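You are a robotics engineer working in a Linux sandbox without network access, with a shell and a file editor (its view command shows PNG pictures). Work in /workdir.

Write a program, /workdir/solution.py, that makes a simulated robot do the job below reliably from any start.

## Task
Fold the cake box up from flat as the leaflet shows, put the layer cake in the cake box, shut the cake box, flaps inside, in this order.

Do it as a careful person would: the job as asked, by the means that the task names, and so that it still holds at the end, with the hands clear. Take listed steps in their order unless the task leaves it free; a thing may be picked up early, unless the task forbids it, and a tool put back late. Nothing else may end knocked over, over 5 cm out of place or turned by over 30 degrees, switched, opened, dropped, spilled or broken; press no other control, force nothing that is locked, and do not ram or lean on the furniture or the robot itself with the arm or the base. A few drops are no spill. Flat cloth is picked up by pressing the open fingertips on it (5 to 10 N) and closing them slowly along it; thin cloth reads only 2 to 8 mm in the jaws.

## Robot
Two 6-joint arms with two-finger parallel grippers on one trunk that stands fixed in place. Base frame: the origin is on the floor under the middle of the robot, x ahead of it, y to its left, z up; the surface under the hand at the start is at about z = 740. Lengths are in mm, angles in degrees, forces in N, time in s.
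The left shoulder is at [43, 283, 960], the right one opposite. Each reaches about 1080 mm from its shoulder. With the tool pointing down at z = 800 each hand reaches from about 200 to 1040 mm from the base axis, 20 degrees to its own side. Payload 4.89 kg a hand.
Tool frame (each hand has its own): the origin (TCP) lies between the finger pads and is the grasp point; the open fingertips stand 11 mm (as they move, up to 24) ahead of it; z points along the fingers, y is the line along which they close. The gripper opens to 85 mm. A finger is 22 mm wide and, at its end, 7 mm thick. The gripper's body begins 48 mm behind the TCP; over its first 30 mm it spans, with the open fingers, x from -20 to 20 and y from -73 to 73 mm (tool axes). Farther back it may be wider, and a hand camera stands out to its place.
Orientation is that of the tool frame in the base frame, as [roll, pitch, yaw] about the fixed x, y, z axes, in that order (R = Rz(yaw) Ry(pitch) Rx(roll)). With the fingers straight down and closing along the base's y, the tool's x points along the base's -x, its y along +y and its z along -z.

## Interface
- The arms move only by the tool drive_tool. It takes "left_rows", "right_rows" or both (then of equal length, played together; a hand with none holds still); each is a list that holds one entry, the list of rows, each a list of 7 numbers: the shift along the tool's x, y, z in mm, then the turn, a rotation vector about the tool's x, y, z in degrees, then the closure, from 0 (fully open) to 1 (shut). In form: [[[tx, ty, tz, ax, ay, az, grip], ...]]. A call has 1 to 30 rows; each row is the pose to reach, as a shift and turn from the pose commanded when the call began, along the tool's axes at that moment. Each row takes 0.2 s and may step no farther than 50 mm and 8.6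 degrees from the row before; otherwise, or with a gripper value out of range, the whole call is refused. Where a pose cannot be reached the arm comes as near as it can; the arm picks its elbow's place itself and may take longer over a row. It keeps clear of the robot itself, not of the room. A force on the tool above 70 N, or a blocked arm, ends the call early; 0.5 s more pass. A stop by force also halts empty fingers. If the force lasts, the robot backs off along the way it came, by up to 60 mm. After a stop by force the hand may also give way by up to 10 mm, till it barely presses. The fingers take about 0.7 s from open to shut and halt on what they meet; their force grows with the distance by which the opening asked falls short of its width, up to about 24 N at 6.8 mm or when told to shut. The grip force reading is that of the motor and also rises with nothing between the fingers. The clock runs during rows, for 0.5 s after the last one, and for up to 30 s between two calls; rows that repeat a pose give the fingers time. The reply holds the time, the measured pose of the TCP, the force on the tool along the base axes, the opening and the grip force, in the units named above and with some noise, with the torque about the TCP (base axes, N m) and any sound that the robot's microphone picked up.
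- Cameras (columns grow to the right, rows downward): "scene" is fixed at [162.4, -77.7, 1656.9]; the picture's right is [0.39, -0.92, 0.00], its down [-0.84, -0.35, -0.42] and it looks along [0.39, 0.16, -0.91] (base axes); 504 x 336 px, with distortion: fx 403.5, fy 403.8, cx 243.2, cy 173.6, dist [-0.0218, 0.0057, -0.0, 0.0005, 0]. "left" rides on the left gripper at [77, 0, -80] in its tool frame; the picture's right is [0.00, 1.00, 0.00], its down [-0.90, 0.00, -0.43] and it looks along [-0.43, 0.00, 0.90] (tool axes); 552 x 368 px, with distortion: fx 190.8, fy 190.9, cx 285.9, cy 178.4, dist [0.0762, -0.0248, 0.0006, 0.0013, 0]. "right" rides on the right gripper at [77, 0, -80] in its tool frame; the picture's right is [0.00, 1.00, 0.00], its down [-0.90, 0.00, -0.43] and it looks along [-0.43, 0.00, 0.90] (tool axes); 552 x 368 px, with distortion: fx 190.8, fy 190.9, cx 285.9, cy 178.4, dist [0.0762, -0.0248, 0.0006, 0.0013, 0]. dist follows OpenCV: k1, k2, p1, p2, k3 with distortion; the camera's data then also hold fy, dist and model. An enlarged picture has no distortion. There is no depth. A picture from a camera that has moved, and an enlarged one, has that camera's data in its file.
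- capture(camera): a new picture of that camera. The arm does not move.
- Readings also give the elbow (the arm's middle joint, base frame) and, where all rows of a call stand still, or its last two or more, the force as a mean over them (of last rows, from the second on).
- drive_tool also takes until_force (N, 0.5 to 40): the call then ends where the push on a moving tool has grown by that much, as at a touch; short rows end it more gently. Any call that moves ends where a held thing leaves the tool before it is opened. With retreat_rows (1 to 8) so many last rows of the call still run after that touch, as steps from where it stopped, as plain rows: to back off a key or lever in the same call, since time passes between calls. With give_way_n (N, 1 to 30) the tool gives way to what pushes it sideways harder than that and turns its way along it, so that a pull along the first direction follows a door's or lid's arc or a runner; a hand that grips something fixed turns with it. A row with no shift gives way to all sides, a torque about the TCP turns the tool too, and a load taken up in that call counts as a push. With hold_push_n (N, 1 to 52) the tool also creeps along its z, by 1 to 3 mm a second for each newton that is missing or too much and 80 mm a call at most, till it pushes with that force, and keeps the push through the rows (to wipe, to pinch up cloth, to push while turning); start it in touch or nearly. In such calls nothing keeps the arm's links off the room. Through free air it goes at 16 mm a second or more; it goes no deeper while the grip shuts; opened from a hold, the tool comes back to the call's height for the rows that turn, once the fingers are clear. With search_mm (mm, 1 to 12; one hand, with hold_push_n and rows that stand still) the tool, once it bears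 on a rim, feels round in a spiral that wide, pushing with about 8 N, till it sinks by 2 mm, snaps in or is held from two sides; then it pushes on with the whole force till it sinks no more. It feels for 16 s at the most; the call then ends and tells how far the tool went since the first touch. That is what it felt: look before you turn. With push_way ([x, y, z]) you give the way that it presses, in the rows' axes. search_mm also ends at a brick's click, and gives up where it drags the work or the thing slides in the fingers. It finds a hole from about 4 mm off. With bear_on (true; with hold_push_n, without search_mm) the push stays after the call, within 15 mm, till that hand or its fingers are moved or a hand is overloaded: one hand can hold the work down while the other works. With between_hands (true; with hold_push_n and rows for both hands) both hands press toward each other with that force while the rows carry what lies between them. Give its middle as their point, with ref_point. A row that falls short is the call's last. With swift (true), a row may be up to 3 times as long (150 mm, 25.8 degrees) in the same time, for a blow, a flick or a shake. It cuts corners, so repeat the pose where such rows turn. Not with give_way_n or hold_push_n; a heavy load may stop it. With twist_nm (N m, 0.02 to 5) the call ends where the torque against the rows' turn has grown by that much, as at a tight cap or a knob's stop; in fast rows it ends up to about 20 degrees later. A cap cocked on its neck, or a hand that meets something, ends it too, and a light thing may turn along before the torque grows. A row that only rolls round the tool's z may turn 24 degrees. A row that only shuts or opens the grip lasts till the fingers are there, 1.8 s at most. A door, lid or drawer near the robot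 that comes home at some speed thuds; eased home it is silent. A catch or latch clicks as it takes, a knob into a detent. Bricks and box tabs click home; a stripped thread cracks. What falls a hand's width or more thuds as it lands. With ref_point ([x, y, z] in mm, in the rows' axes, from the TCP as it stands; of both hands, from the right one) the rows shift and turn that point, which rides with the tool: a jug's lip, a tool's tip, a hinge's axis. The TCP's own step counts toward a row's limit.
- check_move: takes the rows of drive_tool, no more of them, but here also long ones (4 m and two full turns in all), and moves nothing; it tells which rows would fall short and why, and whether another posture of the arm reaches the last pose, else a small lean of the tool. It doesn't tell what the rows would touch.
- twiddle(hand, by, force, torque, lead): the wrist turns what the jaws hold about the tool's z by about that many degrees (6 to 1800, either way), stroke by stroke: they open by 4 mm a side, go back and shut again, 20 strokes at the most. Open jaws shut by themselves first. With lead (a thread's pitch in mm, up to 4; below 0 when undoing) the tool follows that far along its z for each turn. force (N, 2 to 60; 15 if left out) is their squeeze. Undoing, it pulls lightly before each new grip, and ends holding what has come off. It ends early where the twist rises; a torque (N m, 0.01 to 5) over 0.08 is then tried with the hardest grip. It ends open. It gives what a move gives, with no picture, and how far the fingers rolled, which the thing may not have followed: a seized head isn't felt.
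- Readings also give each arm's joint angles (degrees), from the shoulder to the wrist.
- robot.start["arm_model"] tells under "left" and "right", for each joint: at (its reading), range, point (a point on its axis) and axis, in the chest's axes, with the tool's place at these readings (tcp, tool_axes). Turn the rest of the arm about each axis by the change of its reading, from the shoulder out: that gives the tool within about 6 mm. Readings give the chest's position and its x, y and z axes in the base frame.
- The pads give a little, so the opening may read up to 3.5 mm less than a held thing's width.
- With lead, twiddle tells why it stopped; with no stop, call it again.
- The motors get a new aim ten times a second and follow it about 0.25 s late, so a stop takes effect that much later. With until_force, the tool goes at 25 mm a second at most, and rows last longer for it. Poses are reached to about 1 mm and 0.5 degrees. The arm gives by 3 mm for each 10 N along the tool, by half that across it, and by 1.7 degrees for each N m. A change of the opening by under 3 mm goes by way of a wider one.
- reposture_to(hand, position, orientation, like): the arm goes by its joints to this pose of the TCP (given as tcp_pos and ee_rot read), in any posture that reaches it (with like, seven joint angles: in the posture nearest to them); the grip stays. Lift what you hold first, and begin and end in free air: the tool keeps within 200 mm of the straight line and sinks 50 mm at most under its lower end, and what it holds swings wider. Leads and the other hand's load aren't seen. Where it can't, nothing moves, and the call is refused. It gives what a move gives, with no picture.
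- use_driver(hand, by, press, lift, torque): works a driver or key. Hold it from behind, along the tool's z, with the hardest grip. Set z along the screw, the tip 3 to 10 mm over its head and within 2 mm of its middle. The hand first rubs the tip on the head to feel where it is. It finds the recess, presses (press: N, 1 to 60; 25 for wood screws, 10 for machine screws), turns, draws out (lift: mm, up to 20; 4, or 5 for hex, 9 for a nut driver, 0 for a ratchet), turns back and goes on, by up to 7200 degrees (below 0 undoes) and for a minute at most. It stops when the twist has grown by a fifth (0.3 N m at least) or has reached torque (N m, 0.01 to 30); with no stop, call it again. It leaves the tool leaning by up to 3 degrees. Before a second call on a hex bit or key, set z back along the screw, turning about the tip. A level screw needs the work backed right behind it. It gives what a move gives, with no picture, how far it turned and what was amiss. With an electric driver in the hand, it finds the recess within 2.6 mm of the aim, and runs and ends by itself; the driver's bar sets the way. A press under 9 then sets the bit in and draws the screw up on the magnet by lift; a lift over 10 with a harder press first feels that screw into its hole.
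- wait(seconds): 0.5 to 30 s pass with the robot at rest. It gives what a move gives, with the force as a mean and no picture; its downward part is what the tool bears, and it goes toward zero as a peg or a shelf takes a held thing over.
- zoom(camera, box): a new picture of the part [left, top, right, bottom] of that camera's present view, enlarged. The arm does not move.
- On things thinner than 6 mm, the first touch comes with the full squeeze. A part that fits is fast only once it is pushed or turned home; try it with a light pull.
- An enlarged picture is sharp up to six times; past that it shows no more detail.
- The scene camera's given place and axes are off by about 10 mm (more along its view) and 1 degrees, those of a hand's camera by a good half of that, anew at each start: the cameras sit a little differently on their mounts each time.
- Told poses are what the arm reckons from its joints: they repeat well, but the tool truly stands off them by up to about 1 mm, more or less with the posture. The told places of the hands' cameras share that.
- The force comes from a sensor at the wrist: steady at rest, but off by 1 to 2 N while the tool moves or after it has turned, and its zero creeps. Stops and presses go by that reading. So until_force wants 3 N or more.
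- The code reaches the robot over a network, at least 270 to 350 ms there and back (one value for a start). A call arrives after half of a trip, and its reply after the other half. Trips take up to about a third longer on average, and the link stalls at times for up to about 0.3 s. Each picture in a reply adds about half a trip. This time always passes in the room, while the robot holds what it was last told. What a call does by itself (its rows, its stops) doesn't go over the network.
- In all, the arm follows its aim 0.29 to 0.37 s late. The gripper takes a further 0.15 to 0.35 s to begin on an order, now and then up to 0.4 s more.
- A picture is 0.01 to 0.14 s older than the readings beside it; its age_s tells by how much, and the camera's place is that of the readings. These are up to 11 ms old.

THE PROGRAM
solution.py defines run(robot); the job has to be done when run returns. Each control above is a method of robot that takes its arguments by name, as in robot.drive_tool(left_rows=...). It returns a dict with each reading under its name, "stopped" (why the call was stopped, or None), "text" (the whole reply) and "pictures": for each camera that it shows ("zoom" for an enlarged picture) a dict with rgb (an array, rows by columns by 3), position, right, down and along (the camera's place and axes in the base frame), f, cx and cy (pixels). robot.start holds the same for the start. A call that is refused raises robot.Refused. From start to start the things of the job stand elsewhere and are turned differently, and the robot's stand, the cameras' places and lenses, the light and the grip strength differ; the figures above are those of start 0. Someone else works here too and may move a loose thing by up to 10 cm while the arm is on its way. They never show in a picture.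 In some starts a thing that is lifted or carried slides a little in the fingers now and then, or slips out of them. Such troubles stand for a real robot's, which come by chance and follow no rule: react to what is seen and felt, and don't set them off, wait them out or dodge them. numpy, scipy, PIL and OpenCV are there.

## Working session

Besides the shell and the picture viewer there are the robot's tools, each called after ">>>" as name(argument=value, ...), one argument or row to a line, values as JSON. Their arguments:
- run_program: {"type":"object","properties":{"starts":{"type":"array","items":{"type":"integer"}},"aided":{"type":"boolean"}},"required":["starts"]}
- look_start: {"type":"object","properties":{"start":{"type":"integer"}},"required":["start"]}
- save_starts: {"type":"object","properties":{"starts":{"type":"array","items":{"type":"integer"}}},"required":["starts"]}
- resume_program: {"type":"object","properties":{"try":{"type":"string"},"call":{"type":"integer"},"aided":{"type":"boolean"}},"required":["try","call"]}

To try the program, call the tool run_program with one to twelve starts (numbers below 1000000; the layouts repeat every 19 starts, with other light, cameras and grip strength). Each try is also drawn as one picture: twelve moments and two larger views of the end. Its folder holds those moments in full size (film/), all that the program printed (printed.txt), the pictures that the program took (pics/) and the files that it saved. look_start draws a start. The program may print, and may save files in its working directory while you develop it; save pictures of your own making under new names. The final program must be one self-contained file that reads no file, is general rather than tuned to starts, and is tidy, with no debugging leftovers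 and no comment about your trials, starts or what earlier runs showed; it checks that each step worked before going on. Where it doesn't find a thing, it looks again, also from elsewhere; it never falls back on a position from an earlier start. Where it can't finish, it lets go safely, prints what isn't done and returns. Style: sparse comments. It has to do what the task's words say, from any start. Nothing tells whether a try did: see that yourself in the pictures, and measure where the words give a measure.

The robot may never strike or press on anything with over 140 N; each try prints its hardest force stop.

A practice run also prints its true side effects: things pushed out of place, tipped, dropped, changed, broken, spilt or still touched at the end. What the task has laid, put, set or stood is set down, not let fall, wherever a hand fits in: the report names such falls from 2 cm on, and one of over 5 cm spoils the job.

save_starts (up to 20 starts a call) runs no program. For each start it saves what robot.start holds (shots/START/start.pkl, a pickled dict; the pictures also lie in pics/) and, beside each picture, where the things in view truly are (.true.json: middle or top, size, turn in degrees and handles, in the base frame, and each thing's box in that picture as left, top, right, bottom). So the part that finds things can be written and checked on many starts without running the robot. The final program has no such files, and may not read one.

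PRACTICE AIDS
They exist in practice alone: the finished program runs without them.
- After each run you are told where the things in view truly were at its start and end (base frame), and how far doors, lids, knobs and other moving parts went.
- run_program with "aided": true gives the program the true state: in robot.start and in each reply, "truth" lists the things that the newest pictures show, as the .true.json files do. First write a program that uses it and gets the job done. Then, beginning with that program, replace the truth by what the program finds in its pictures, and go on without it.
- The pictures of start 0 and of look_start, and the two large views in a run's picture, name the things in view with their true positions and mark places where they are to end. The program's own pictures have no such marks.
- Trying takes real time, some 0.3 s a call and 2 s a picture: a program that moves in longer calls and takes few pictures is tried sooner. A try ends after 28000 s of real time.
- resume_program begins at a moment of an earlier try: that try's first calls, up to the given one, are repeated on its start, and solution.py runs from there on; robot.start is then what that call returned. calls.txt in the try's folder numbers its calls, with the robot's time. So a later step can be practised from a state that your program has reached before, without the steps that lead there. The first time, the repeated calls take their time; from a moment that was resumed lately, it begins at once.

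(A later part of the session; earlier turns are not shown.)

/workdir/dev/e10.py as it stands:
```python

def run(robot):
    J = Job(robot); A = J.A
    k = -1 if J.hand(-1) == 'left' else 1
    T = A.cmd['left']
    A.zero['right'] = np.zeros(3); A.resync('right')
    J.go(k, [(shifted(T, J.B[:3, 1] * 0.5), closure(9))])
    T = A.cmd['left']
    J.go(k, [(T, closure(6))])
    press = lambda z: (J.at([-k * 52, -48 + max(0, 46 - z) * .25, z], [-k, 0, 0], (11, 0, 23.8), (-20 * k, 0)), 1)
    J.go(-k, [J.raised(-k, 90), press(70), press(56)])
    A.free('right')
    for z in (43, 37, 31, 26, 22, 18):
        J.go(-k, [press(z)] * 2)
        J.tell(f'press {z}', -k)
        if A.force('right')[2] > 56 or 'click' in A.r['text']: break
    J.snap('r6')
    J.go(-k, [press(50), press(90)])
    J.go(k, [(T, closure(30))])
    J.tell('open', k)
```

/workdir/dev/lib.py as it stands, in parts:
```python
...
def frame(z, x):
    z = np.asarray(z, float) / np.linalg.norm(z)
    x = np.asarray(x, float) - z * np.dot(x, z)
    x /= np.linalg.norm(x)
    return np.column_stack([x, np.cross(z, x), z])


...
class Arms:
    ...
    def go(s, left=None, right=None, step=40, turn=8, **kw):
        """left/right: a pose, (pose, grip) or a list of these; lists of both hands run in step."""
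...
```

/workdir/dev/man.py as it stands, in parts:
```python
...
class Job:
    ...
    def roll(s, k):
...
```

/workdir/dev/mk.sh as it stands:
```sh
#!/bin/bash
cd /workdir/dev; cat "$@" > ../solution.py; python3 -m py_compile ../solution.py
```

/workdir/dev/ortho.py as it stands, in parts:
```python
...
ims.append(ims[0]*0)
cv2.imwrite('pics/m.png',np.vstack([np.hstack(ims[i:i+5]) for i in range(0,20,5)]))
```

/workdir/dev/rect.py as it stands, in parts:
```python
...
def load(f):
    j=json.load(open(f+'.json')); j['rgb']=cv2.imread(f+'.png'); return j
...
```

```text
truly, at the end (base frame, mm): cake box middle [801.0, 126.0, 741.0], turned -23.0 degrees; layer cake middle [673.0, -142.0, 767.0], turned -156.0 degrees; cake box inside top [802.0, 127.0, 742.0], turned -23.0 degrees; cake box back wall middle [828.0, 191.0, 741.0], turned to 0.0 degrees (shut 90.0, open 0.0); cake box left side middle [698.0, 169.0, 741.0], turned to -0.0 degrees (shut 90.0, open 0.0); cake box lid middle [854.0, 253.0, 741.0], turned to 0.0 degrees (shut 90.0, open 0.0); cake box front wall middle [774.0, 60.0, 741.0], turned to -0.0 degrees (shut 90.0, open 0.0); cake box left lid wing middle [760.0, 295.0, 741.0], turned to 0.0 degrees (shut 90.0, open 0.0); cake box left front ear middle [670.0, 100.0, 741.0], turned to -0.0 degrees (shut 90.0, open 0.0); cake box wall top middle [765.0, 39.0, 741.0], turned to -0.0 degrees (shut 90.0, open 0.0); cake board middle [673.0, -142.0, 746.0], turned -160.0 degrees; cake box right side middle [905.0, 82.0, 741.0], turned to -0.0 degrees (shut 90.0, open 0.0); cake box inner wall middle [756.0, 17.0, 741.0], turned to -0.0 degrees (shut 90.0, open 0.0); cake box lid flap middle [878.0, 311.0, 741.0], turned to 0.0 degrees (shut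 90.0, open 0.0); cake box right lid wing middle [950.0, 216.0, 741.0], turned to 0.0 degrees (shut 90.0, open 0.0); cake box right front ear middle [876.0, 14.0, 741.0], turned to -0.0 degrees (shut 90.0, open 0.0)
truly, parts that move: cake box left side turns from 90 (shut) to 0 (open) degrees: -0 at the start, -0 to -0 on the way, -0 at the end; cake box left lid wing turns from 90 (shut) to 0 (open) degrees: 0 at the start, 0 to 0 on the way, 0 at the end; cake box left front ear turns from 90 (shut) to 0 (open) degrees: -0 at the start, -0 to -0 on the way, -0 at the end; cake box inner wall turns from 90 (shut) to 0 (open) degrees: -0 at the start, -0 to -0 on the way, -0 at the end; cake box wall top turns from 90 (shut) to 0 (open) degrees: -0 at the start, -0 to -0 on the way, -0 at the end; cake box back wall turns from 90 (shut) to 0 (open) degrees: 0 at the start, 0 to 0 on the way, 0 at the end; cake box lid turns from 90 (shut) to 0 (open) degrees: 0 at the start, 0 to 0 on the way, 0 at the end; cake box front wall turns from 90 (shut) to 0 (open) degrees: -0 at the start, -0 to -0 on the way, -0 at the end
12.2 [8.7, 37.0, 0.0, 54.0, 90.9, 89.9, -91.1] [-0.4, 23.4, 0.0, 74.4, 97.9, 89.9, -10.4]
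```

```bash
cd /workdir; ls runs | tail -13
```

```text
042_start18
043_start19
043_start20
043_start21
043_start22
043_start23
043_start24
043_start25
043_start26
043_start27
043_start28
043_start32
043_start34
```

```bash
cd /workdir
python3 - <<'E'
import re
for l in open('runs/043_start19/printed.txt'):
    i=l.find("'truth'"); 
    if l.startswith("{'left'"): continue
    print(l[:i if i>0 else 900][:900])
import pickle,cv2,numpy as np
rows=[]
for s in (19,28,32):
    d=pickle.load(open(f'runs/043_start{s}/data.pkl','rb'))
    rows.append(np.hstack([cv2.resize(v['pic']['rgb'][:,:,::-1],None,fx=.7,fy=.7,interpolation=cv2.INTER_AREA) for v in d['views']]))
print(d['views'][0]['keys'],{k:(v if k!='rgb' else v.shape) for k,v in d['views'][0]['zoom'].items()})
cv2.imwrite('pics/m.png',np.vstack(rows))
E
```

```text
11.3 [14.0, -4.4, 0.0, 107.9, 103.4, 89.7, -85.8] [1.0, -24.3, 0.0, 121.7, 97.5, 90.0, -9.0]

{'stopped': None, 'text': 'left hand would fall short: row 2 (row 2: the arm would meet the other arm; short by 19.0 mm and 1.0 degrees; another posture of the arm reaches the last pose)\nright hand would fall short: row 2 (row 2: the arm would meet the other arm; short by 35.0 mm and 6.0 degrees; another posture of the arm reaches the last pose)', 'left hand would fall short': 'row 2 (row 2: the arm would meet the other arm; short by 19.0 mm and 1.0 degrees; another posture of the arm reaches the last pose)', 'right hand would fall short': 'row 2 (row 2: the arm would meet the other arm; short by 35.0 mm and 6.0 degrees; another posture of the arm reaches the last pose)', 
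{'stopped': None, 'text': 'every row is in reach', 'every row is in reach': '', 
{'stopped': None, 'text': 'left hand would fall short: row 2 (row 2: joint 3 at its end (1 is at the shoulder); short by 163.0 mm and 2.0 degrees; no clear posture reaches the last pose from here)', 'left hand would fall short': 'row 2 (row 2: joint 3 at its end (1 is at the shoulder); short by 163.0 mm and 2.0 degrees; no clear posture reaches the last pose from here)', 
{'stopped': None, 'text': 'left hand would fall short: row 2 (row 2: joint 6 at its end (1 is at the shoulder); short by 33.0 mm and 13.0 degrees; another posture of the arm reaches the last pose)', 'left hand would fall short': 'row 2 (row 2: joint 6 at its end (1 is at the shoulder); short by 33.0 mm and 13.0 degrees; another posture of the arm reaches the last pose)', 
['stopped', 'text', 'taken', 'truth', 'pictures'] {'position': array([ 701.9,  175.5, 1135.5]), 'right': array([ 5.0e-04,  1.0e+00, -2.8e-03]), 'down': array([9.029e-01, 7.000e-04, 4.300e-01]), 'along': array([ 0.43  , -0.0027, -0.9029]), 'f': 302.6, 'cx': 371.6, 'cy': 281.9, 'age_s': 0.056, 'rgb': (372, 552, 3)}
```

View /workdir/pics/m.png

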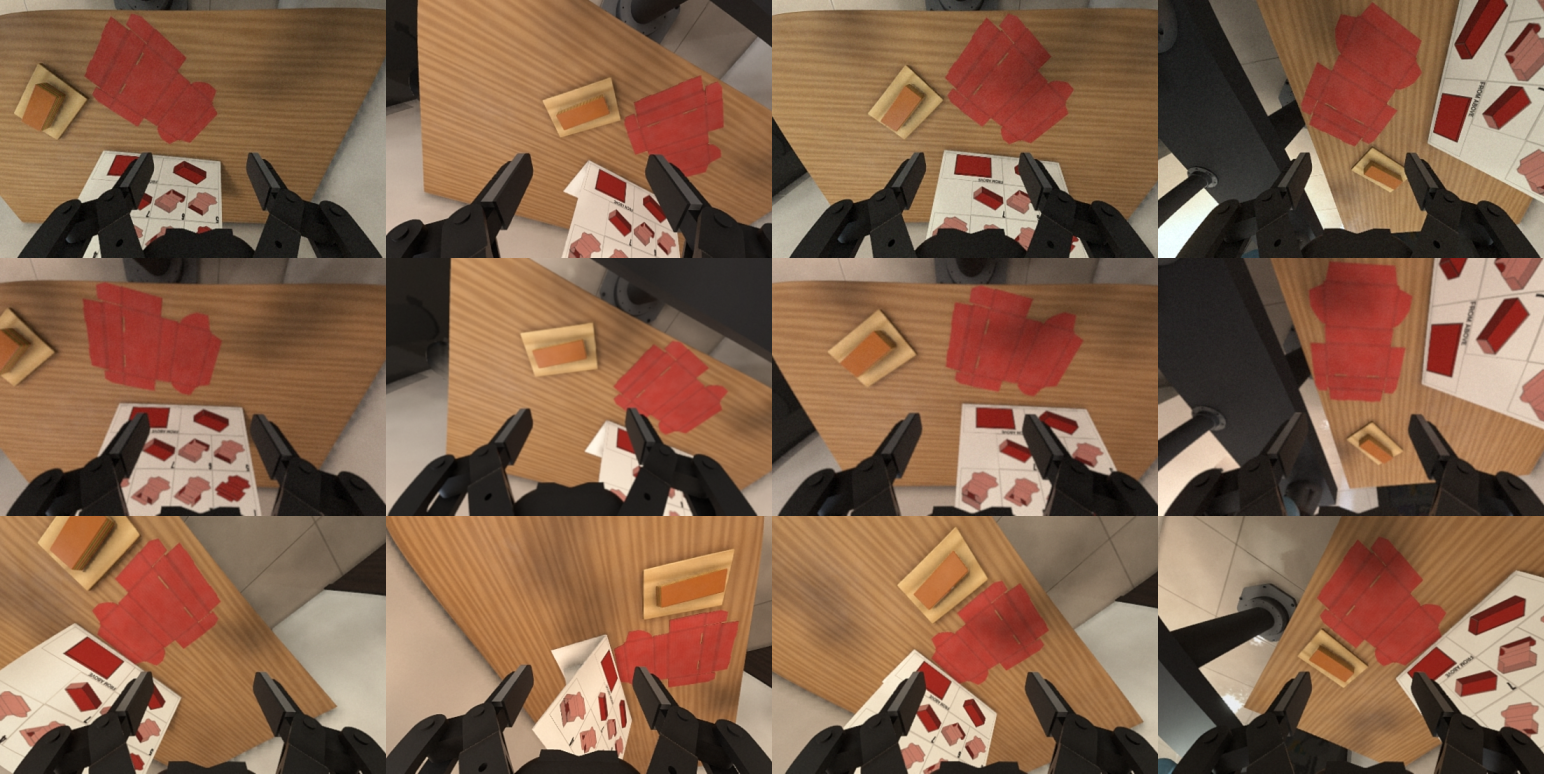

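```bash
cd /workdir; mkdir -p src; cat > src/a_math.py <<'E'
"""Fold a cake box up from its flat blank, put the layer cake in it and shut it."""
import re

import cv2
import numpy as np
from scipy.optimize import least_squares
from scipy.spatial.transform import Rotation

HANDS = ('left', 'right')
TABLE = 740.0
UP = np.array([0, 0, 1.0])


class Failed(Exception):
    pass


def sind(a):
    return np.sin(np.radians(a))


def cosd(a):
    return np.cos(np.radians(a))


def wrap(a):
    return (a + 180) % 360 - 180


def bearing(v):
    return np.degrees(np.arctan2(v[1], v[0]))


def turn(axis, degrees):
    return Rotation.from_rotvec(np.asarray(axis, float) * degrees, degrees=True).as_matrix()


def pose(R, p):
    T = np.eye(4)
    T[:3, :3], T[:3, 3] = R, p
    return T


def on_table(x, y, yaw):
    return pose(turn(UP, yaw), [x, y, TABLE])


def planar(T):
    return np.array([T[0, 3], T[1, 3], bearing(T[:, 0])])


def apply(T, P):
    return np.asarray(P, float) @ T[:3, :3].T + T[:3, 3]


def shifted(T, d):
    return pose(T[:3, :3], T[:3, 3] + d)


def axes(z, x):
    z = np.asarray(z, float) / np.linalg.norm(z)
    x = np.asarray(x, float) - z * np.dot(x, z)
    x /= np.linalg.norm(x)
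    return np.column_stack([x, np.cross(z, x), z])


def rotvec(A, B):
    return Rotation.from_matrix(A[:3, :3].T @ B[:3, :3]).as_rotvec(degrees=True)


def blend(A, B, t):
    return pose(A[:3, :3] @ turn(rotvec(A, B), t), A[:3, 3] + t * (B[:3, 3] - A[:3, 3]))

E
cat > src/b_card.py <<'E'

# ---- The card. Box frame: x along the long side, y toward the lid, z up from the table. ----

def mirrored(half):
    return half + [(-x, y) for x, y in half[::-1]]


def card_panels():
    """name: (parent, point on the crease, axis of the crease, outline as it lies flat)"""
    across = lambda parent, y, half: (parent, (0, y), (np.sign(y), 0, 0), mirrored(half))
    panels = {
        'base': (None, None, None, mirrored([(91, -49.5), (91, 49.6)])),
        'front': across('base', -49.5, [(91.5, -49.5), (91.5, -91.7)]),
        'ridge': across('front', -91.7, [(88.5, -91.7), (88.2, -96.5)]),
        'inner': across('ridge', -96.5, [(88.2, -96.5), (85.5, -137.5), (66.3, -137.5), (66, -139.4), (33, -139.4), (32.7, -137.5)]),
        'back': across('base', 49.6, [(91.3, 49.6), (91.3, 91.6)]),
        'lid': across('back', 91.6, [(87.5, 91.6), (87.5, 183.6)]),
        'flap': across('lid', 183.6, [(82.3, 183.6), (70.5, 217.6)]),
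    }
    side = [(91, -47.4), (133, -47.4), (133, 49.5), (91, 49.5)]
    ear = [(93, -47.4), (93, -103), (121.5, -103), (131.7, -83), (131.7, -47.4)]
    wing = [(87.5, 96.2), (93, 97.3), (100, 101), (107, 108), (112, 115.5), (117, 124.5), (122.3, 135.5), (122.3, 164.5), (87.5, 178.7)]
    for k in (1, -1):
        flip = lambda outline: [(k * x, y) for x, y in outline]
        panels['side', k] = ('base', (91 * k, 0), (0, -k, 0), flip(side))
        panels['ear', k] = (('side', k), (0, -47.4), (-1, 0, 0), flip(ear))
        panels['wing', k] = ('lid', (87.5 * k, 0), (0, -k, 0), flip(wing))
    return panels


def edge_points(outline, spacing):
    """Points along an outline, with the direction of the edge at each."""
    outline = np.array(outline, float)
    points, ways = [], []
    for a, b in zip(outline, np.roll(outline, -1, 0)):
        length = np.linalg.norm(b - a)
        n = int(length / spacing)
        points += [a + (b - a) * (i + .5) / n for i in range(n)]
        ways += [(b - a) / length] * n
    return np.pad(points, ((0, 0), (0, 1))), np.pad(ways, ((0, 0), (0, 1)))


PANELS = card_panels()
CORNERS = {name: np.pad(np.array(p[3], float), ((0, 0), (0, 1))) for name, p in PANELS.items()}
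EDGES = {name: edge_points(p[3], 4) for name, p in PANELS.items()}


def folded(B, angles):
    """The pose of each panel, for a box at B with its creases at these angles."""
    poses = {}
    for name, (parent, point, axis, _) in PANELS.items():
        if parent is None:
            poses[name] = shifted(B, [0, 0, .8])
        elif angles.get(name):
            R, p = turn(axis, angles[name]), np.array([*point, 0])
            poses[name] = poses[parent] @ pose(R, p - R @ p)
        else:
            poses[name] = poses[parent]
    return poses


def card_shape(B, angles):
    return [apply(T, CORNERS[name]) for name, T in folded(B, angles).items()]


def lid_point(back, lid, along, below):
    """(y, z) of a point so far along the lid from its crease and so far under it."""
    slope = 180 - back - lid
    return (49.6 + 42 * cosd(back) - along * cosd(slope) - below * sind(slope),
            .8 + 42 * sind(back) + along * sind(slope) - below * cosd(slope))

E
cat > src/c_view.py <<'E'

# ---- Seeing ----

class View:
    """A picture and its camera. seat: how the camera truly sits on its mount (shift, turn)."""

    def __init__(self, picture, seat):
        self.pic, self.seat = picture, seat
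        self.rgb = picture['rgb'].astype(np.float32)
        r, g, b = cv2.split(cv2.GaussianBlur(self.rgb, (0, 0), .7))
        self.red = (r + b - 2 * g) / (r + g + b + 20)
        self.warm = (r - b) / (r + g + b + 20)
        self.told = np.column_stack([picture[k] for k in ('right', 'down', 'along')])

    def eye(self):
        return self.pic['position'] + self.told @ self.seat[:3]

    def project(self, P, seat=None):
        pic, seat = self.pic, self.seat if seat is None else seat
        d = ((P - pic['position']) @ self.told - seat[:3]) @ turn(seat[3:], 1)
        xy = d[..., :2] / np.maximum(d[..., 2:], 1)
        k1, k2, p1, p2, k3 = pic.get('dist', np.zeros(5))
        x, y = xy[..., 0], xy[..., 1]
        r2 = np.minimum(x * x + y * y, 3.3)
        gain = 1 + r2 * (k1 + r2 * (k2 + r2 * k3))
        u = x * gain + 2 * p1 * x * y + p2 * (r2 + 2 * x * x)
        v = y * gain + 2 * p2 * x * y + p1 * (r2 + 2 * y * y)
        uv = np.stack([pic['cx'] + pic['f'] * u, pic['cy'] + pic.get('fy', pic['f']) * v], -1)
        return np.where(d[..., 2:] > 1, np.clip(uv, -2000, 2000), -2000)

    @staticmethod
    def sample(image, uv):
        uv = np.asarray(uv, np.float32)
        values = cv2.remap(image, uv[..., 0], uv[..., 1], cv2.INTER_LINEAR, borderMode=cv2.BORDER_REPLICATE)
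        values[~((uv >= 0) & (uv <= np.array(image.shape[1::-1]) - 1)).all(-1)] = np.nan
        return values

    def cover(self, polygons, scale=2):
        """A mask of what these polygons cover in the picture."""
        mask = np.zeros(np.array(self.red.shape) * scale, np.uint8)
        for P in polygons:
            ring = np.linspace(P, np.roll(P, -1, 0), 4, endpoint=False).transpose(1, 0, 2).reshape(-1, 3)
            cv2.fillPoly(mask, [np.int32(np.round(((self.project(ring) + .5) * scale - .5) * 8))], 1, shift=3)
        return cv2.resize(mask.astype(np.float32), self.red.shape[::-1], interpolation=cv2.INTER_AREA)

    def gripper(self):
        """A mask of the dark, colourless parts that reach into the picture from its lower border."""
        dark = (self.warm < .13) & (self.rgb.max(2) < 110) | (self.rgb.max(2) < 30)
        _, label = cv2.connectedComponents(cv2.morphologyEx(np.uint8(dark), cv2.MORPH_OPEN, np.ones((3, 3))))
        return cv2.dilate(np.float32(np.isin(label, label[-1]) & (label > 0)), np.ones((5, 5)))


class Grid:
    """A square of the table, seen from above."""

    def __init__(self, middle, half, cell):
        self.origin, self.cell = np.asarray(middle[:2], float) - half, cell
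        steps = np.arange(int(2 * half / cell) + 1) * cell
        self.xy = self.origin + np.stack(np.meshgrid(steps, steps), -1)

    def show(self, view, image, z=TABLE):
        return view.sample(image, view.project(np.dstack([self.xy, np.full(self.xy.shape[:2], z)])))

    def cells(self, P):
        return (np.asarray(P)[..., :2] - self.origin) / self.cell

    def fill(self, polygons):
        mask = np.zeros(self.xy.shape[:2], np.uint8)
        for P in polygons:
            cv2.fillPoly(mask, [np.int32(np.round(self.cells(P) * 8))], 1, shift=3)
        return mask

    def read(self, image, P):
        col, row = np.moveaxis(np.clip(np.round(self.cells(P)), 0, len(image) - 1).astype(int), -1, 0)
        return image[row, col]


def card_level(view):
    """The redness half way between the card and the table."""
    warm = view.red[view.warm > .15]
    return np.percentile(warm, 25) + .14 if len(warm) else .14


def search_card(view, angles, middle, half, yaws):
    """Rough place of the box: the best match of its outline with what is red. Returns (score, place)."""
    grid = Grid(middle, half + 260, 4)
    seen = grid.show(view, np.float32(np.where(view.red > card_level(view), 1, -1) * (1 - view.gripper())))
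    seen, eye, best = np.nan_to_num(seen), view.eye(), (-1, None)
    patch = Grid(middle, 260, 4)
    for yaw in yaws:
        shape = card_shape(on_table(*middle[:2], yaw), angles)
        inside = patch.fill([eye + (P - eye) * (eye[2] - TABLE) / (eye[2] - P[:, 2:]) for P in shape])
        around = cv2.dilate(inside, np.ones((9, 9))) - inside
        template = np.float32(inside / inside.sum() - around / around.sum()) / 2
        _, score, _, at = cv2.minMaxLoc(cv2.matchTemplate(seen, template, cv2.TM_CCORR))
        if score > best[0]:
            best = score, np.array([*(grid.xy[at[1], at[0]] + 260), yaw])
    return best


def match_edges(view, seat, poses, reach):
    """Where the picture shows the edge of the card near each point of the model's silhouette."""
    names = np.concatenate([[i] * len(EDGES[name][0]) for i, name in enumerate(PANELS)])
    flat = np.vstack([EDGES[name][0] for name in PANELS])
    P = np.vstack([apply(poses[name], EDGES[name][0]) for name in PANELS])
    Q = np.vstack([apply(poses[name], EDGES[name][0] + EDGES[name][1]) for name in PANELS])
    view.seat = seat
    uv = view.project(P)
    along = view.project(Q) - uv
    length = np.linalg.norm(along, axis=1) + 1e-9
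    normal = along[:, ::-1] * [1, -1] / length[:, None]
    scale = view.pic['f'] / ((P - view.eye()) @ view.told[:, 2])
    line = lambda image, steps: view.sample(image, uv[:, None] + normal[:, None] * np.array(steps)[:, None])
    cover = view.cover([apply(poses[name], CORNERS[name]) for name in PANELS])
    normal *= np.where(np.diff(line(cover, [-2, 2]))[:, 0] > 0, -1, 1)[:, None]
    covered = line(cover, [-3, -1.5, 1.5, 3, 4.5])
    rim = (covered[:, :2].min(1) > .8) & (covered[:, 2:].max(1) < .2) & (length > .35 * scale)
    steps = np.arange(-reach - 3, reach + 3.1, .5)
    red = line(view.red, steps)
    rim &= line(view.gripper(), [-3, 0, 3]).max(1) == 0
    level = card_level(view)
    inner, outer = (red[:, :-12] + red[:, 2:-10]) / 2, (red[:, 12:] + red[:, 10:-2]) / 2
    drop = np.where((inner > level) & (outer < level), inner - outer + red[:, 4:-8] - red[:, 8:-4], 0)
    drop = np.nan_to_num(drop) * (1 - .4 * np.abs(steps[6:-6]) / reach)
    best, rows = drop.argmax(1), np.arange(len(P))
    a, b = inner[rows, best], outer[rows, best]
    window = red[rows[:, None], best[:, None] + np.arange(2, 11)]
    share = np.clip((window - b[:, None]) / np.maximum(a - b, .01)[:, None], -.2, 1.2)
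    offset = steps[best + 2] - .25 + .5 * share.sum(1)
    found = (drop[rows, best] > .15) & np.isfinite(offset)
    return dict(panel=names[rim], flat=flat[rim], normal=normal[rim], scale=scale[rim], found=found[rim],
                at=(uv + normal * np.nan_to_num(offset)[:, None])[rim])


class Fit:
    """Fits the card's silhouette to pictures: its place, the free creases and, if asked, the camera's seat."""

    def __init__(self, views, place, angles, free=(), seat=False, fixed=False, reaches=(12, 7, 4, 3, 2.5)):
        self.views, self.free = views, list(free)
        self.start = np.array([*place, *views[0].seat, 0, *[angles.get(name, 0) for name in free]], float)
        self.base_angles = angles
        spread = np.array([*[0 if fixed else 300] * 3, *[8 * seat] * 3, *[seat] * 3, .3, *[25] * len(free)], float)
        vary, x = spread > 0, self.start.copy()
        for reach in reaches:
            self.set(x)
            self.matches = [match_edges(view, self.seat, self.poses, reach) for view in views]

            def residuals(values):
                x[vary] = values
                self.set(x)
                errors = np.concatenate([e[m['found']] for e, m in zip(self.errors(), self.matches)])
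                soft = np.sign(errors) * np.sqrt(np.log1p((errors / (reach / 5)) ** 2)) * (reach / 5)
                return np.concatenate([soft, (values - self.start[vary]) / spread[vary]])
            x[vary] = least_squares(residuals, x[vary], x_scale='jac', max_nfev=6).x
        self.set(x)
        for view in views:
            view.seat = self.seat
        self.panel = np.concatenate([m['panel'] for m in self.matches])
        self.error = np.concatenate([np.where(m['found'], e / m['scale'], 99) for e, m in zip(self.errors(), self.matches)])
        self.count = len(self.error)
        self.share = np.mean(np.abs(self.error) < 1.6) if self.count else 0

    def set(self, x):
        self.place, self.seat, self.bias = x[:3].copy(), x[3:9].copy(), x[9]
        self.angles = {**self.base_angles, **dict(zip(self.free, x[10:]))}
        self.poses = folded(on_table(*self.place), self.angles)

    def errors(self):
        T = np.array(list(self.poses.values()))
        for view, m in zip(self.views, self.matches):
            P = np.einsum('nij,nj->ni', T[m['panel'], :3, :3], m['flat']) + T[m['panel'], :3, 3]
            yield ((m['at'] - view.project(P, self.seat)) * m['normal']).sum(1) - self.bias

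    def agrees(self, name):
        """The share of this panel's visible rim that lies where the model has it; None if too little shows."""
        error = self.error[self.panel == list(PANELS).index(name)]
        return np.mean(np.abs(error) < 2.5) if len(error) >= 5 else None

E
cat > dev/t1.py <<'E'
import pickle,time,sys
exec(''.join(open(f'/workdir/src/{f}.py').read() for f in ('a_math','b_card','c_view')))
np.set_printoptions(precision=2,suppress=True,linewidth=170)
def true_place(T):
    T={k['name'].replace('cake box ',''):k for k in T}
    b=T['cake box']; return np.array([*b['centre'][:2],b['yaw']])
for s in (19,20,21,22,23,24,25,26,27,28,32,34):
    d=pickle.load(open(f'/workdir/runs/043_start{s}/data.pkl','rb'))
    tp=true_place(d['views'][0]['truth'])
    t=time.time()
    sc=[search_card(View(d['start']['pictures'][c],np.zeros(6)),{},(600,100),500,range(0,360,8)) for c in ('left','right','scene')]
    t1=time.time()-t
    txt=' '.join(f'{a:.2f}/{np.linalg.norm(p[:2]-tp[:2]):.0f}/{wrap(p[2]-tp[2]):.0f}' for a,p in sc)
    out=[]
    for kind in ('pic','zoom'):
        V=[View(v[kind],np.zeros(6)) for v in d['views'] if v['hand']=='left']
        t=time.time()
        f=Fit(V,tp+[4,-3,2],{},seat=True)
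        e=f.place-tp; e[2]=wrap(e[2])
        out.append(f"{kind} e{e} sh{f.share:.2f} rms{np.std(f.error[np.abs(f.error)<1.6]):.2f} b{f.bias:.2f}")
    print(s,txt,'|',*out,f.seat,f'{t1:.1f} {time.time()-t:.1f}s')
E
python3 dev/t1.py
```

```text
19 0.82/4/0 0.20/664/-16 0.83/16/0 | pic e[ 1.05  0.97 -0.13] sh0.93 rms0.33 b-0.15 zoom e[ 1.09  1.06 -0.13] sh0.93 rms0.27 b-0.08 [ 2.29 -1.97 -6.52 -0.24 -0.48 -0.08] 0.3 0.4s
20 0.60/11/4 0.46/4/4 0.83/30/-4 | pic e[ 0.68 -0.28  0.58] sh0.91 rms0.36 b-0.20 zoom e[ 0.79 -0.21  0.54] sh0.91 rms0.27 b-0.07 [ 3.91  0.16 -9.48  0.1   0.12 -0.03] 0.3 0.4s
21 0.53/13/0 0.52/4/0 0.95/11/0 | pic e[0.4  0.41 0.41] sh0.93 rms0.28 b-0.14 zoom e[0.45 0.73 0.38] sh0.93 rms0.26 b-0.01 [-1.05  4.89  5.84 -0.6  -0.06 -0.76] 0.3 0.4s
22 0.56/7/1 0.39/16/1 0.85/14/1 | pic e[-0.33  0.21  0.11] sh0.92 rms0.31 b-0.15 zoom e[-0.16  0.29  0.1 ] sh0.92 rms0.26 b0.00 [ 0.09  1.14 -0.35  0.1   0.47  0.54] 0.3 0.4s
23 0.90/20/-3 0.88/5/-3 0.89/27/-3 | pic e[-0.64  0.16  0.17] sh0.95 rms0.39 b-0.27 zoom e[-0.56  0.12  0.18] sh0.93 rms0.26 b-0.17 [-11.15   3.22  -7.39   0.27  -0.46  -0.05] 0.3 0.4s
24 0.74/12/1 0.72/12/1 0.92/4/1 | pic e[0.89 1.69 0.23] sh0.93 rms0.34 b-0.14 zoom e[0.95 1.89 0.21] sh0.92 rms0.29 b-0.04 [ 9.15  1.91  4.28  0.28 -0.01  0.58] 0.3 0.4s
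25 0.72/10/2 0.44/16/2 0.91/14/2 | pic e[-0.52  0.27 -0.16] sh0.93 rms0.32 b-0.15 zoom e[-0.56  0.45 -0.18] sh0.93 rms0.27 b0.05 [ 4.02 -3.34 -9.57 -0.46  0.55 -0.07] 0.2 0.4s
26 0.64/8/-4 0.57/6/-4 0.91/8/-4 | pic e[ 0.54  0.47 -0.24] sh0.94 rms0.36 b-0.21 zoom e[ 0.59  0.48 -0.23] sh0.93 rms0.27 b-0.05 [-3.85 -1.04  6.33  0.19 -0.07  0.04] 0.3 0.5s
27 0.73/9/-3 0.44/9/-3 0.87/21/-3 | pic e[ 0.54 -0.7  -0.24] sh0.93 rms0.31 b-0.22 zoom e[ 0.6  -0.71 -0.22] sh0.93 rms0.25 b-0.09 [-0.    4.42 13.82 -0.14  0.17  0.25] 0.3 0.4s
28 0.32/4/-4 0.21/739/148 0.88/16/4 | pic e[-0.76 -0.54 -0.33] sh0.93 rms0.28 b-0.17 zoom e[-0.87 -0.36 -0.34] sh0.93 rms0.23 b-0.02 [-0.16 -4.48  2.98 -0.54  0.16 -0.54] 0.2 0.4s
32 0.75/9/-3 0.72/6/-3 0.88/9/-3 | pic e[-0.33 -1.84 -0.18] sh0.93 rms0.39 b-0.19 zoom e[-0.33 -1.76 -0.13] sh0.93 rms0.30 b-0.13 [-3.62  0.49  1.84  0.93  0.11  0.03] 0.3 0.4s
34 0.77/10/-1 0.79/8/-1 0.89/29/-1 | pic e[-0.74 -0.27  0.44] sh0.93 rms0.32 b-0.15 zoom e[-0.76 -0.08  0.47] sh0.93 rms0.27 b-0.04 [ 5.47 -4.53 -2.98 -0.27  0.54 -0.16] 0.2 0.4s
```

```bash
cd /workdir; cat > dev/t2.py <<'E'
import pickle,time,sys,collections
exec(open('/workdir/dev/t1.py').read().split('for s in')[0])
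acc=collections.defaultdict(list)
for s in (19,20,21,22,23,24,25,26,27,28,34):
    d=pickle.load(open(f'/workdir/runs/043_start{s}/data.pkl','rb'))
    tp=true_place(d['views'][0]['truth'])
    f=Fit([View(v['zoom'],np.zeros(6)) for v in d['views'] if v['hand']=='left'],tp,{},seat=True)
    flat=np.vstack([m['flat'] for m in f.matches])
    for p,e in zip(flat,f.error): acc[(round(abs(p[0])),round(p[1]))].append(e)
print(' '.join(f"{k}:{np.median(v):.1f}({len(v)})" for k,v in sorted(acc.items()) if abs(np.median(v))>.55 and len(v)>8))
d=pickle.load(open(f'/workdir/runs/043_start32/data.pkl','rb'))
a=cv2.resize(d['views'][3]['zoom']['rgb'][:,:,::-1],(552,368))
ims=[a]
for s in (20,27):
    d=pickle.load(open(f'/workdir/runs/043_start{s}/data.pkl','rb'))
    v=View(d['views'][1]['pic'],np.zeros(6))
    ims.append(cv2.resize(d['views'][1]['pic']['rgb'][20:204,140:416,::-1],(552,368),interpolation=cv2.INTER_CUBIC))
cv2.imwrite('/workdir/pics/m.png',np.hstack(ims))
for s in (19,20,21,22,23,24,25,26,27,28,32,34):
    d=pickle.load(open(f'/workdir/runs/043_start{s}/data.pkl','rb'))
    T={k['name']:k for k in d['views'][1]['truth']}
    v=View(d['views'][1]['pic'],np.zeros(6)); c=T['layer cake']; C=on_table(*c['centre'][:2],c['yaw'])
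    def col(P):
        q=np.nanmedian(v.sample(v.rgb,v.project(apply(C,P))[None])[0],0); return f'{q.sum()/3:.0f} w{(q[0]-q[2])/(q.sum()+20):.2f} r{(q[0]+q[2]-2*q[1])/(q.sum()+20):.2f}'
    print(s,'cake',col([(x,0,42) for x in range(-50,50,5)]),'| board',col([(x,y,12) for x in (-88,88) for y in range(-45,45,5)]),'| table',col([(x,y,0) for x in range(-90,90,7) for y in (-95,95)]))
E
python3 dev/t2.py
```

```text
(89, -92):0.7(43) (93, 50):-2.4(66) (97, 50):-2.5(66) (102, 50):-2.5(66) (106, 50):-2.4(66) (110, 50):-2.5(66) (114, 50):-2.5(66) (118, 50):-2.5(66) (122, 50):-2.5(66) (127, 50):-2.5(66) (131, 50):-2.5(66) (133, 47):99.0(66)
19 cake 111 w0.36 r0.07 | board 143 w0.21 r-0.02 | table 119 w0.23 r0.02
20 cake 133 w0.35 r0.06 | board 181 w0.19 r-0.03 | table 139 w0.22 r0.01
21 cake 114 w0.34 r0.08 | board 137 w0.21 r-0.02 | table 113 w0.23 r0.02
22 cake 126 w0.32 r0.07 | board 164 w0.19 r-0.01 | table 129 w0.22 r0.02
23 cake 123 w0.30 r0.06 | board 162 w0.17 r-0.02 | table 124 w0.20 r0.01
24 cake 89 w0.35 r0.07 | board 124 w0.21 r-0.03 | table 104 w0.23 r0.01
25 cake 97 w0.37 r0.07 | board 132 w0.21 r-0.01 | table 107 w0.24 r0.02
26 cake 111 w0.35 r0.07 | board 168 w0.20 r-0.03 | table 132 w0.22 r0.01
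27 cake 124 w0.31 r0.05 | board 148 w0.21 r0.01 | table 128 w0.21 r0.00
28 cake 127 w0.32 r0.07 | board 159 w0.20 r-0.02 | table 132 w0.23 r0.01
32 cake 110 w0.42 r0.08 | board 150 w0.25 r-0.01 | table 127 w0.28 r0.05
34 cake 93 w0.33 r0.04 | board 141 w0.18 r-0.05 | table 109 w0.20 r-0.01
```

View /workdir/pics/m.png

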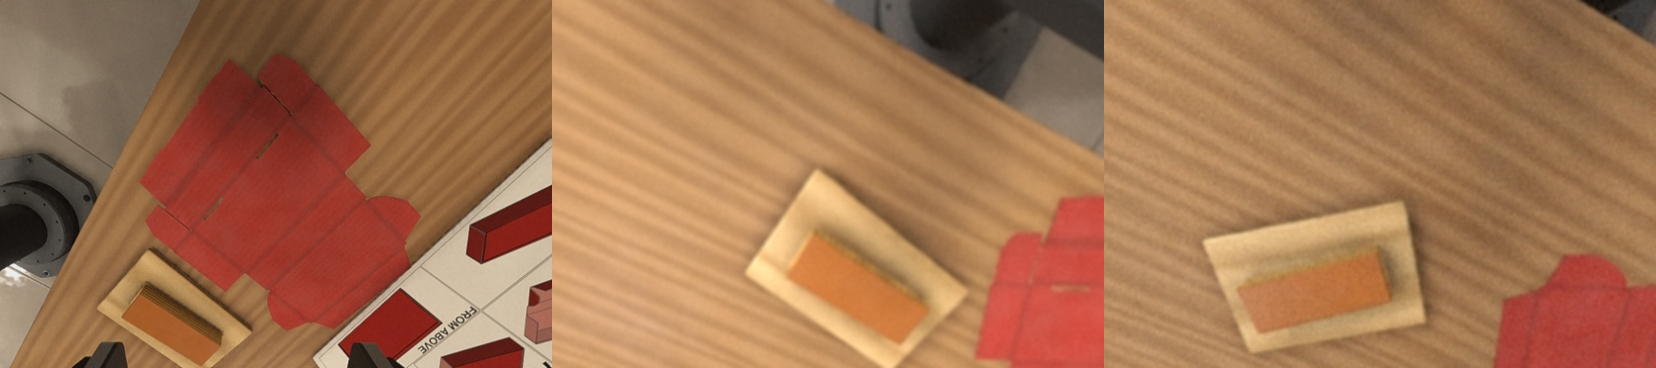

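```bash
cd /workdir; sed -i 's/side = \[(91, -47.4), (133, -47.4), (133, 49.5), (91, 49.5)\]/side = [(91, -47.4), (133, -47.4), (133, 47.1), (91, 47.1)]/' src/b_card.py
cat > dev/s2.py <<'E'
def down(p, heading):
    return pose(frame([0, 0, -1], [cosd(heading), sind(heading), 0]), p)
def run(robot):
    A = Arms(robot)
    A.go(left=down([500, 600, 1060], 180), right=down([500, -600, 1060], 180))
    for h, heads in (('left', (180, 135, 90, 45, 10, 225, 270)), ('right', (180, 135, 90, 270, 315, 360))):
        for head in heads:
            line = []
            for y in (-50, 50, 150, 250, 350):
                xs = list(range(420, 40, -15))
                way = [down([480, y, 1000], 180 + (head - 180) / 2), down([450, y, 800], head)] + [down([x, y, 764], head) for x in xs]
                t = robot.check_move(**{h + '_rows': A.rows(h, [(T, 1) for T in way])})['text']
                m = re.search(r'row (\d+): ([^;(]*)', t)
                line.append(f"{y}:{xs[int(m.group(1)) - 3] if int(m.group(1)) > 2 else 'X'}{m.group(2).replace('the arm would meet', '').replace(' at its end', '')[:14]}" if m else f'{y}:ok')
            print(h[0], head, ' | '.join(line))
E
sh dev/mk.sh lib.py man.py s2.py
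```

```text
(no output)
```

>>> run_program(
  starts=[9],
  aided=true,
)

```text
start 9: the program ran to its end; ended at 25 s after 66 calls; force stops 0; side effects: none; picture: runs/044_start9/film.png
truly, at the start (base frame, mm): cake box middle [369.0, 84.0, 741.0], turned -12.0 degrees; layer cake middle [384.0, -264.0, 767.0], turned -54.0 degrees; cake box inside top [369.0, 85.0, 742.0], turned -12.0 degrees; box leaflet middle [659.0, 187.0, 873.0], turned -92.0 degrees; cake box right lid wing middle [499.0, 199.0, 741.0], turned to 0.0 degrees (shut 90.0, open 0.0); cake box right side middle [478.0, 60.0, 741.0], turned to -0.0 degrees (shut 90.0, open 0.0); cake box lid middle [398.0, 218.0, 741.0], turned to 0.0 degrees (shut 90.0, open 0.0); cake box back wall middle [384.0, 153.0, 741.0], turned to 0.0 degrees (shut 90.0, open 0.0); cake box lid flap middle [411.0, 280.0, 741.0], turned to 0.0 degrees (shut 90.0, open 0.0); cake box right front ear middle [462.0, -13.0, 741.0], turned to -0.0 degrees (shut 90.0, open 0.0); cake box front wall middle [354.0, 15.0, 741.0], turned to -0.0 degrees (shut 90.0, open 0.0); cake board middle [384.0, -264.0, 746.0], turned -58.0 degrees; cake box left lid wing middle [298.0, 243.0, 741.0], turned to 0.0 degrees (shut 90.0, open 0.0); cake box wall top middle [349.0, -8.0, 741.0], turned to -0.0 degrees (shut 90.0, open 0.0); cake box inner wall middle [344.0, -31.0, 741.0], turned to -0.0 degrees (shut 90.0, open 0.0); cake box left side middle [259.0, 108.0, 741.0], turned to -0.0 degrees (shut 90.0, open 0.0)
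truly, at the end (base frame, mm): cake box middle [369.0, 84.0, 741.0], turned -12.0 degrees; layer cake middle [384.0, -264.0, 767.0], turned -54.0 degrees; cake box inside top [369.0, 85.0, 742.0], turned -12.0 degrees
truly, parts that move: cake box right lid wing turns from 90 (shut) to 0 (open) degrees: 0 at the start, 0 to 0 on the way, 0 at the end; cake box right side turns from 90 (shut) to 0 (open) degrees: -0 at the start, -0 to -0 on the way, -0 at the end; cake box lid turns from 90 (shut) to 0 (open) degrees: 0 at the start, 0 to 0 on the way, 0 at the end; cake box back wall turns from 90 (shut) to 0 (open) degrees: 0 at the start, 0 to 0 on the way, 0 at the end; cake box lid flap turns from 90 (shut) to 0 (open) degrees: 0 at the start, 0 to 0 on the way, 0 at the end; cake box right front ear turns from 90 (shut) to 0 (open) degrees: -0 at the start, -0 to -0 on the way, -0 at the end; cake box front wall turns from 90 (shut) to 0 (open) degrees: -0 at the start, -0 to -0 on the way, -0 at the end; cake box left lid wing turns from 90 (shut) to 0 (open) degrees: 0 at the start, 0 to 0 on the way, 0 at the end
l 180 -50:165 the robot's b | 50:165 the robot's b | 150:165 the robot's b | 250:270 the robot's b | 350:315 the robot's b
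l 135 -50:210 the robot's b | 50:210 the robot's b | 150:210 the robot's b | 250:270 the robot's b | 350:315 the robot's b
l 90 -50:225 the robot's b | 50:225 the robot's b | 150:225 the robot's b | 250:270 the robot's b | 350:315 the robot's b
l 45 -50:210 the robot's b | 50:210 the robot's b | 150:210 the robot's b | 250:270 the robot's b | 350:315 the robot's b
l 10 -50:180 the robot's b | 50:180 the robot's b | 150:180 the robot's b | 250:270 the robot's b | 350:Xjoint 6 
l 225 -50:210 the robot's b | 50:210 the robot's b | 150:210 the robot's b | 250:270 the robot's b | 350:315 the robot's b
l 270 -50:225 the robot's b | 50:225 the robot's b | 150:225 the robot's b | 250:270 the robot's b | 350:315 the robot's b
r 180 -50:165 the robot's b | 50:165 the robot's b | 150:165 the robot's b | 250:240 the other arm | 350:285 the other arm
r 135 -50:210 the robot's b | 50:210 the robot's b | 150:210 the robot's b | 250:240 the other arm | 350:285 the other arm
r 90 -50:225 the robot's b | 50:225 the robot's b | 150:225 the robot's b | 250:240 the other arm | 350:285 the other arm
r 270 -50:225 the robot's b | 50:225 the robot's b | 150:225 the robot's b | 250:240 the other arm | 350:285 the other arm
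r 315 -50:210 the robot's b | 50:210 the robot's b | 150:210 the robot's b | 250:240 the other arm | 350:285 the other arm
r 360 -50:165 the robot's b | 50:165 the robot's b | 150:165 the robot's b | 250:240 the other arm | 350:285 the other arm
```

```bash
cd /workdir
cut -c1-210 runs/022_start18/printed.txt | head -14; echo; grep -E "rest|roll|shut|front|hook" runs/018_start18/printed.txt | cut -c1-200 | head -14; sed -n '42,47p' runs/018_start18/calls.txt; diff <(sed -n '/def roll_at/,/def snap/p' runs/018_start18/solution.py) <(sed -n '/def roll_at/,/def snap/p' dev/man.py) | head -30; diff <(sed -n '/^def run/,$p' runs/022_start18/solution.py) <(sed -n '/^def run/,$p' dev/e10.py);  sed -n '/^def run/,$p' runs/018_start18/solution.py
```

```text
press 43 t=111 r p[-50.6 -47.6 72.2] f[-0.9 0.2 5.6] box 517,158,741 y94 t0 LS=88 RS=88 RE=90 FW=91 WT=52 IW=126
press 37 t=112 r p[-50.7 -47.1 71.7] f[-3.0 1.2 17.1] box 517,158,741 y94 t0 LS=88 RS=88 RE=90 FW=90 WT=60 IW=120 BW=-0
press 31 t=114 r p[-50.6 -46.7 69.8] f[-1.9 1.4 25.4] box 517,158,741 y94 t0 LS=89 RS=89 RE=90 FW=90 WT=77 IW=104 BW=-0
   stop: stopped in row 2 (left hand): the held thing left the tool; the comman
press 26 t=117 r p[-50.8 -46.0 69.4] f[-3.4 -0.2 35.4] box 516,158,741 y94 t0 LS=89 RS=89 RE=90 FW=90 WT=89 IW=91
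press 22 t=118 r p[-50.7 -46.0 69.2] f[-3.8 -0.1 41.6] box 516,158,741 y94 t0 LS=89 RS=89 RE=90 FW=90 WT=91 IW=90
press 18 t=120 r p[-50.7 -45.8 69.0] f[-4.8 -0.7 49.3] box 516,159,741 y94 t0 LS=89 RS=89 RE=90 FW=91 WT=93 IW=88
  > r6 box 516,159,741 y94 t0 LS=90 RS=90 RE=90 FW=91 WT=94 IW=87
open t=124 l p[20.4 -47.0 44.2] f[2.2 -1.5 -0.6] w30.4 box 517,159,741 y94 t0 LS=90 RS=90 RE=90 FW=89 WT=93 IW=86

side rest t=17 l p[121.4 -0.3 55.9] f[-0.3 0.4 -1.1] box 515,158,741 y94 t0 RS=82 RE=-26
side rest t=31 r p[-123.1 0.6 56.3] f[1.0 0.0 -0.9] box 516,158,741 y94 t0 LS=83 RS=82 LE=-30 RE=-26
ear rest t=40 r p[-68.1 -79.9 35.2] f[0.3 0.6 -0.2] box 516,158,741 y94 t0 LS=77 RS=82 LE=75 RE=-26
ear rest t=54 l p[67.4 -80.2 35.6] f[0.5 0.7 -0.6] box 516,158,741 y94 t0 LS=77 RS=76 LE=75 RE=74
hook top t=68 l p[14.9 -76.1 37.9] f[-0.2 -0.2 1.2] box 515,159,741 y95 t0 LS=77 RS=76 LE=82 RE=82 WT=15 IW=144
hook rest t=70 l p[15.0 -127.2 54.2] f[0.2 1.4 0.0] box 515,159,741 y95 t0 LS=77 RS=75 LE=75 RE=74 WT=6 IW=76
front top t=81 l p[15.2 -72.8 62.7] f[-0.6 -1.0 0.3] box 515,159,741 y95 t0 LS=73 RS=72 LE=84 RE=85 FW=72 WT=7 IW=74
front rest t=82 l p[15.5 -120.5 73.9] f[-0.6 0.9 -0.6] box 515,159,741 y95 t0 LS=73 RS=72 LE=75 RE=74 FW=35 WT=6 IW=74
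roll 108 t=91 l p[20.0 -65.3 68.7] f[1.7 -2.9 7.5] w26.4 box 515,159,741 y95 t0 LS=75 RS=74 LE=92 RE=93 FW=59 WT=8 IW=95
roll 112 t=92 l p[20.1 -46.7 57.7] f[0.2 -2.2 1.2] w26.4 box 515,159,741 y95 t0 LS=86 RS=85 LE=89 RE=89 FW=84 WT=9 IW=103
roll 180 t=97 l p[20.4 -46.8 45.0] f[0.6 0.4 1.3] w19.6 box 516,159,741 y95 t0 LS=88 RS=88 LE=90 RE=90 FW=90 WT=39 IW=123
shut t=104 l p[20.0 -47.2 44.5] f[-0.8 1.8 0.1] w7.2 box 517,158,741 y94 t0 LS=88 RS=88 LE=90 RE=90 FW=91 WT=50 IW=126
42 92.9 s zoom
43 97.0 s drive_tool
44 103.5 s drive_tool
45 103.8 s zoom
46 106.0 s drive_tool
47 107.4 s drive_tool
def run(robot):
    J = Job(robot); A = J.A
    k = -1 if J.hand(-1) == 'left' else 1
    J.swap(k, (J.side_at(k)(47, 0), 1), 55, 0, 56)
    J.stroke(k, J.side_at(k), 42, 160, name='side')
    J.swap(-k, (J.side_at(-k)(47, 0), 1), 55, 0, 56)
    J.stroke(-k, J.side_at(-k), 42, 160, name='side')
    J.go(-k, [J.side_at(-k)(50, 25), J.ear(-k)(-55)])
    J.fold_ear(-k)
    J.swap(k, (J.ear(k)(-55), 1), 50, 55, 50)
    J.fold_ear(k)
    J.snap('s2')
    J.locate()
    f = J.front_at(k)
    J.go(k, [J.raised(k, 100), f(-143, 70), f(-143, 8)])
    A.free(J.hand(k))
    J.stroke(k, lambda d, z: f(-96.5 - d, z), 41, 158, name='hook')
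    J.go(k, [f(-120, 8), f(-104, 4)])
    J.stroke(k, lambda d, z: f(-49.5 - d, z), 47.5, 75, name='front', back=None)
    J.go(k, [f(-110, 50)])
    J.tell('front rest', k)
    J.snap('s3')
    J.roll(k)
```

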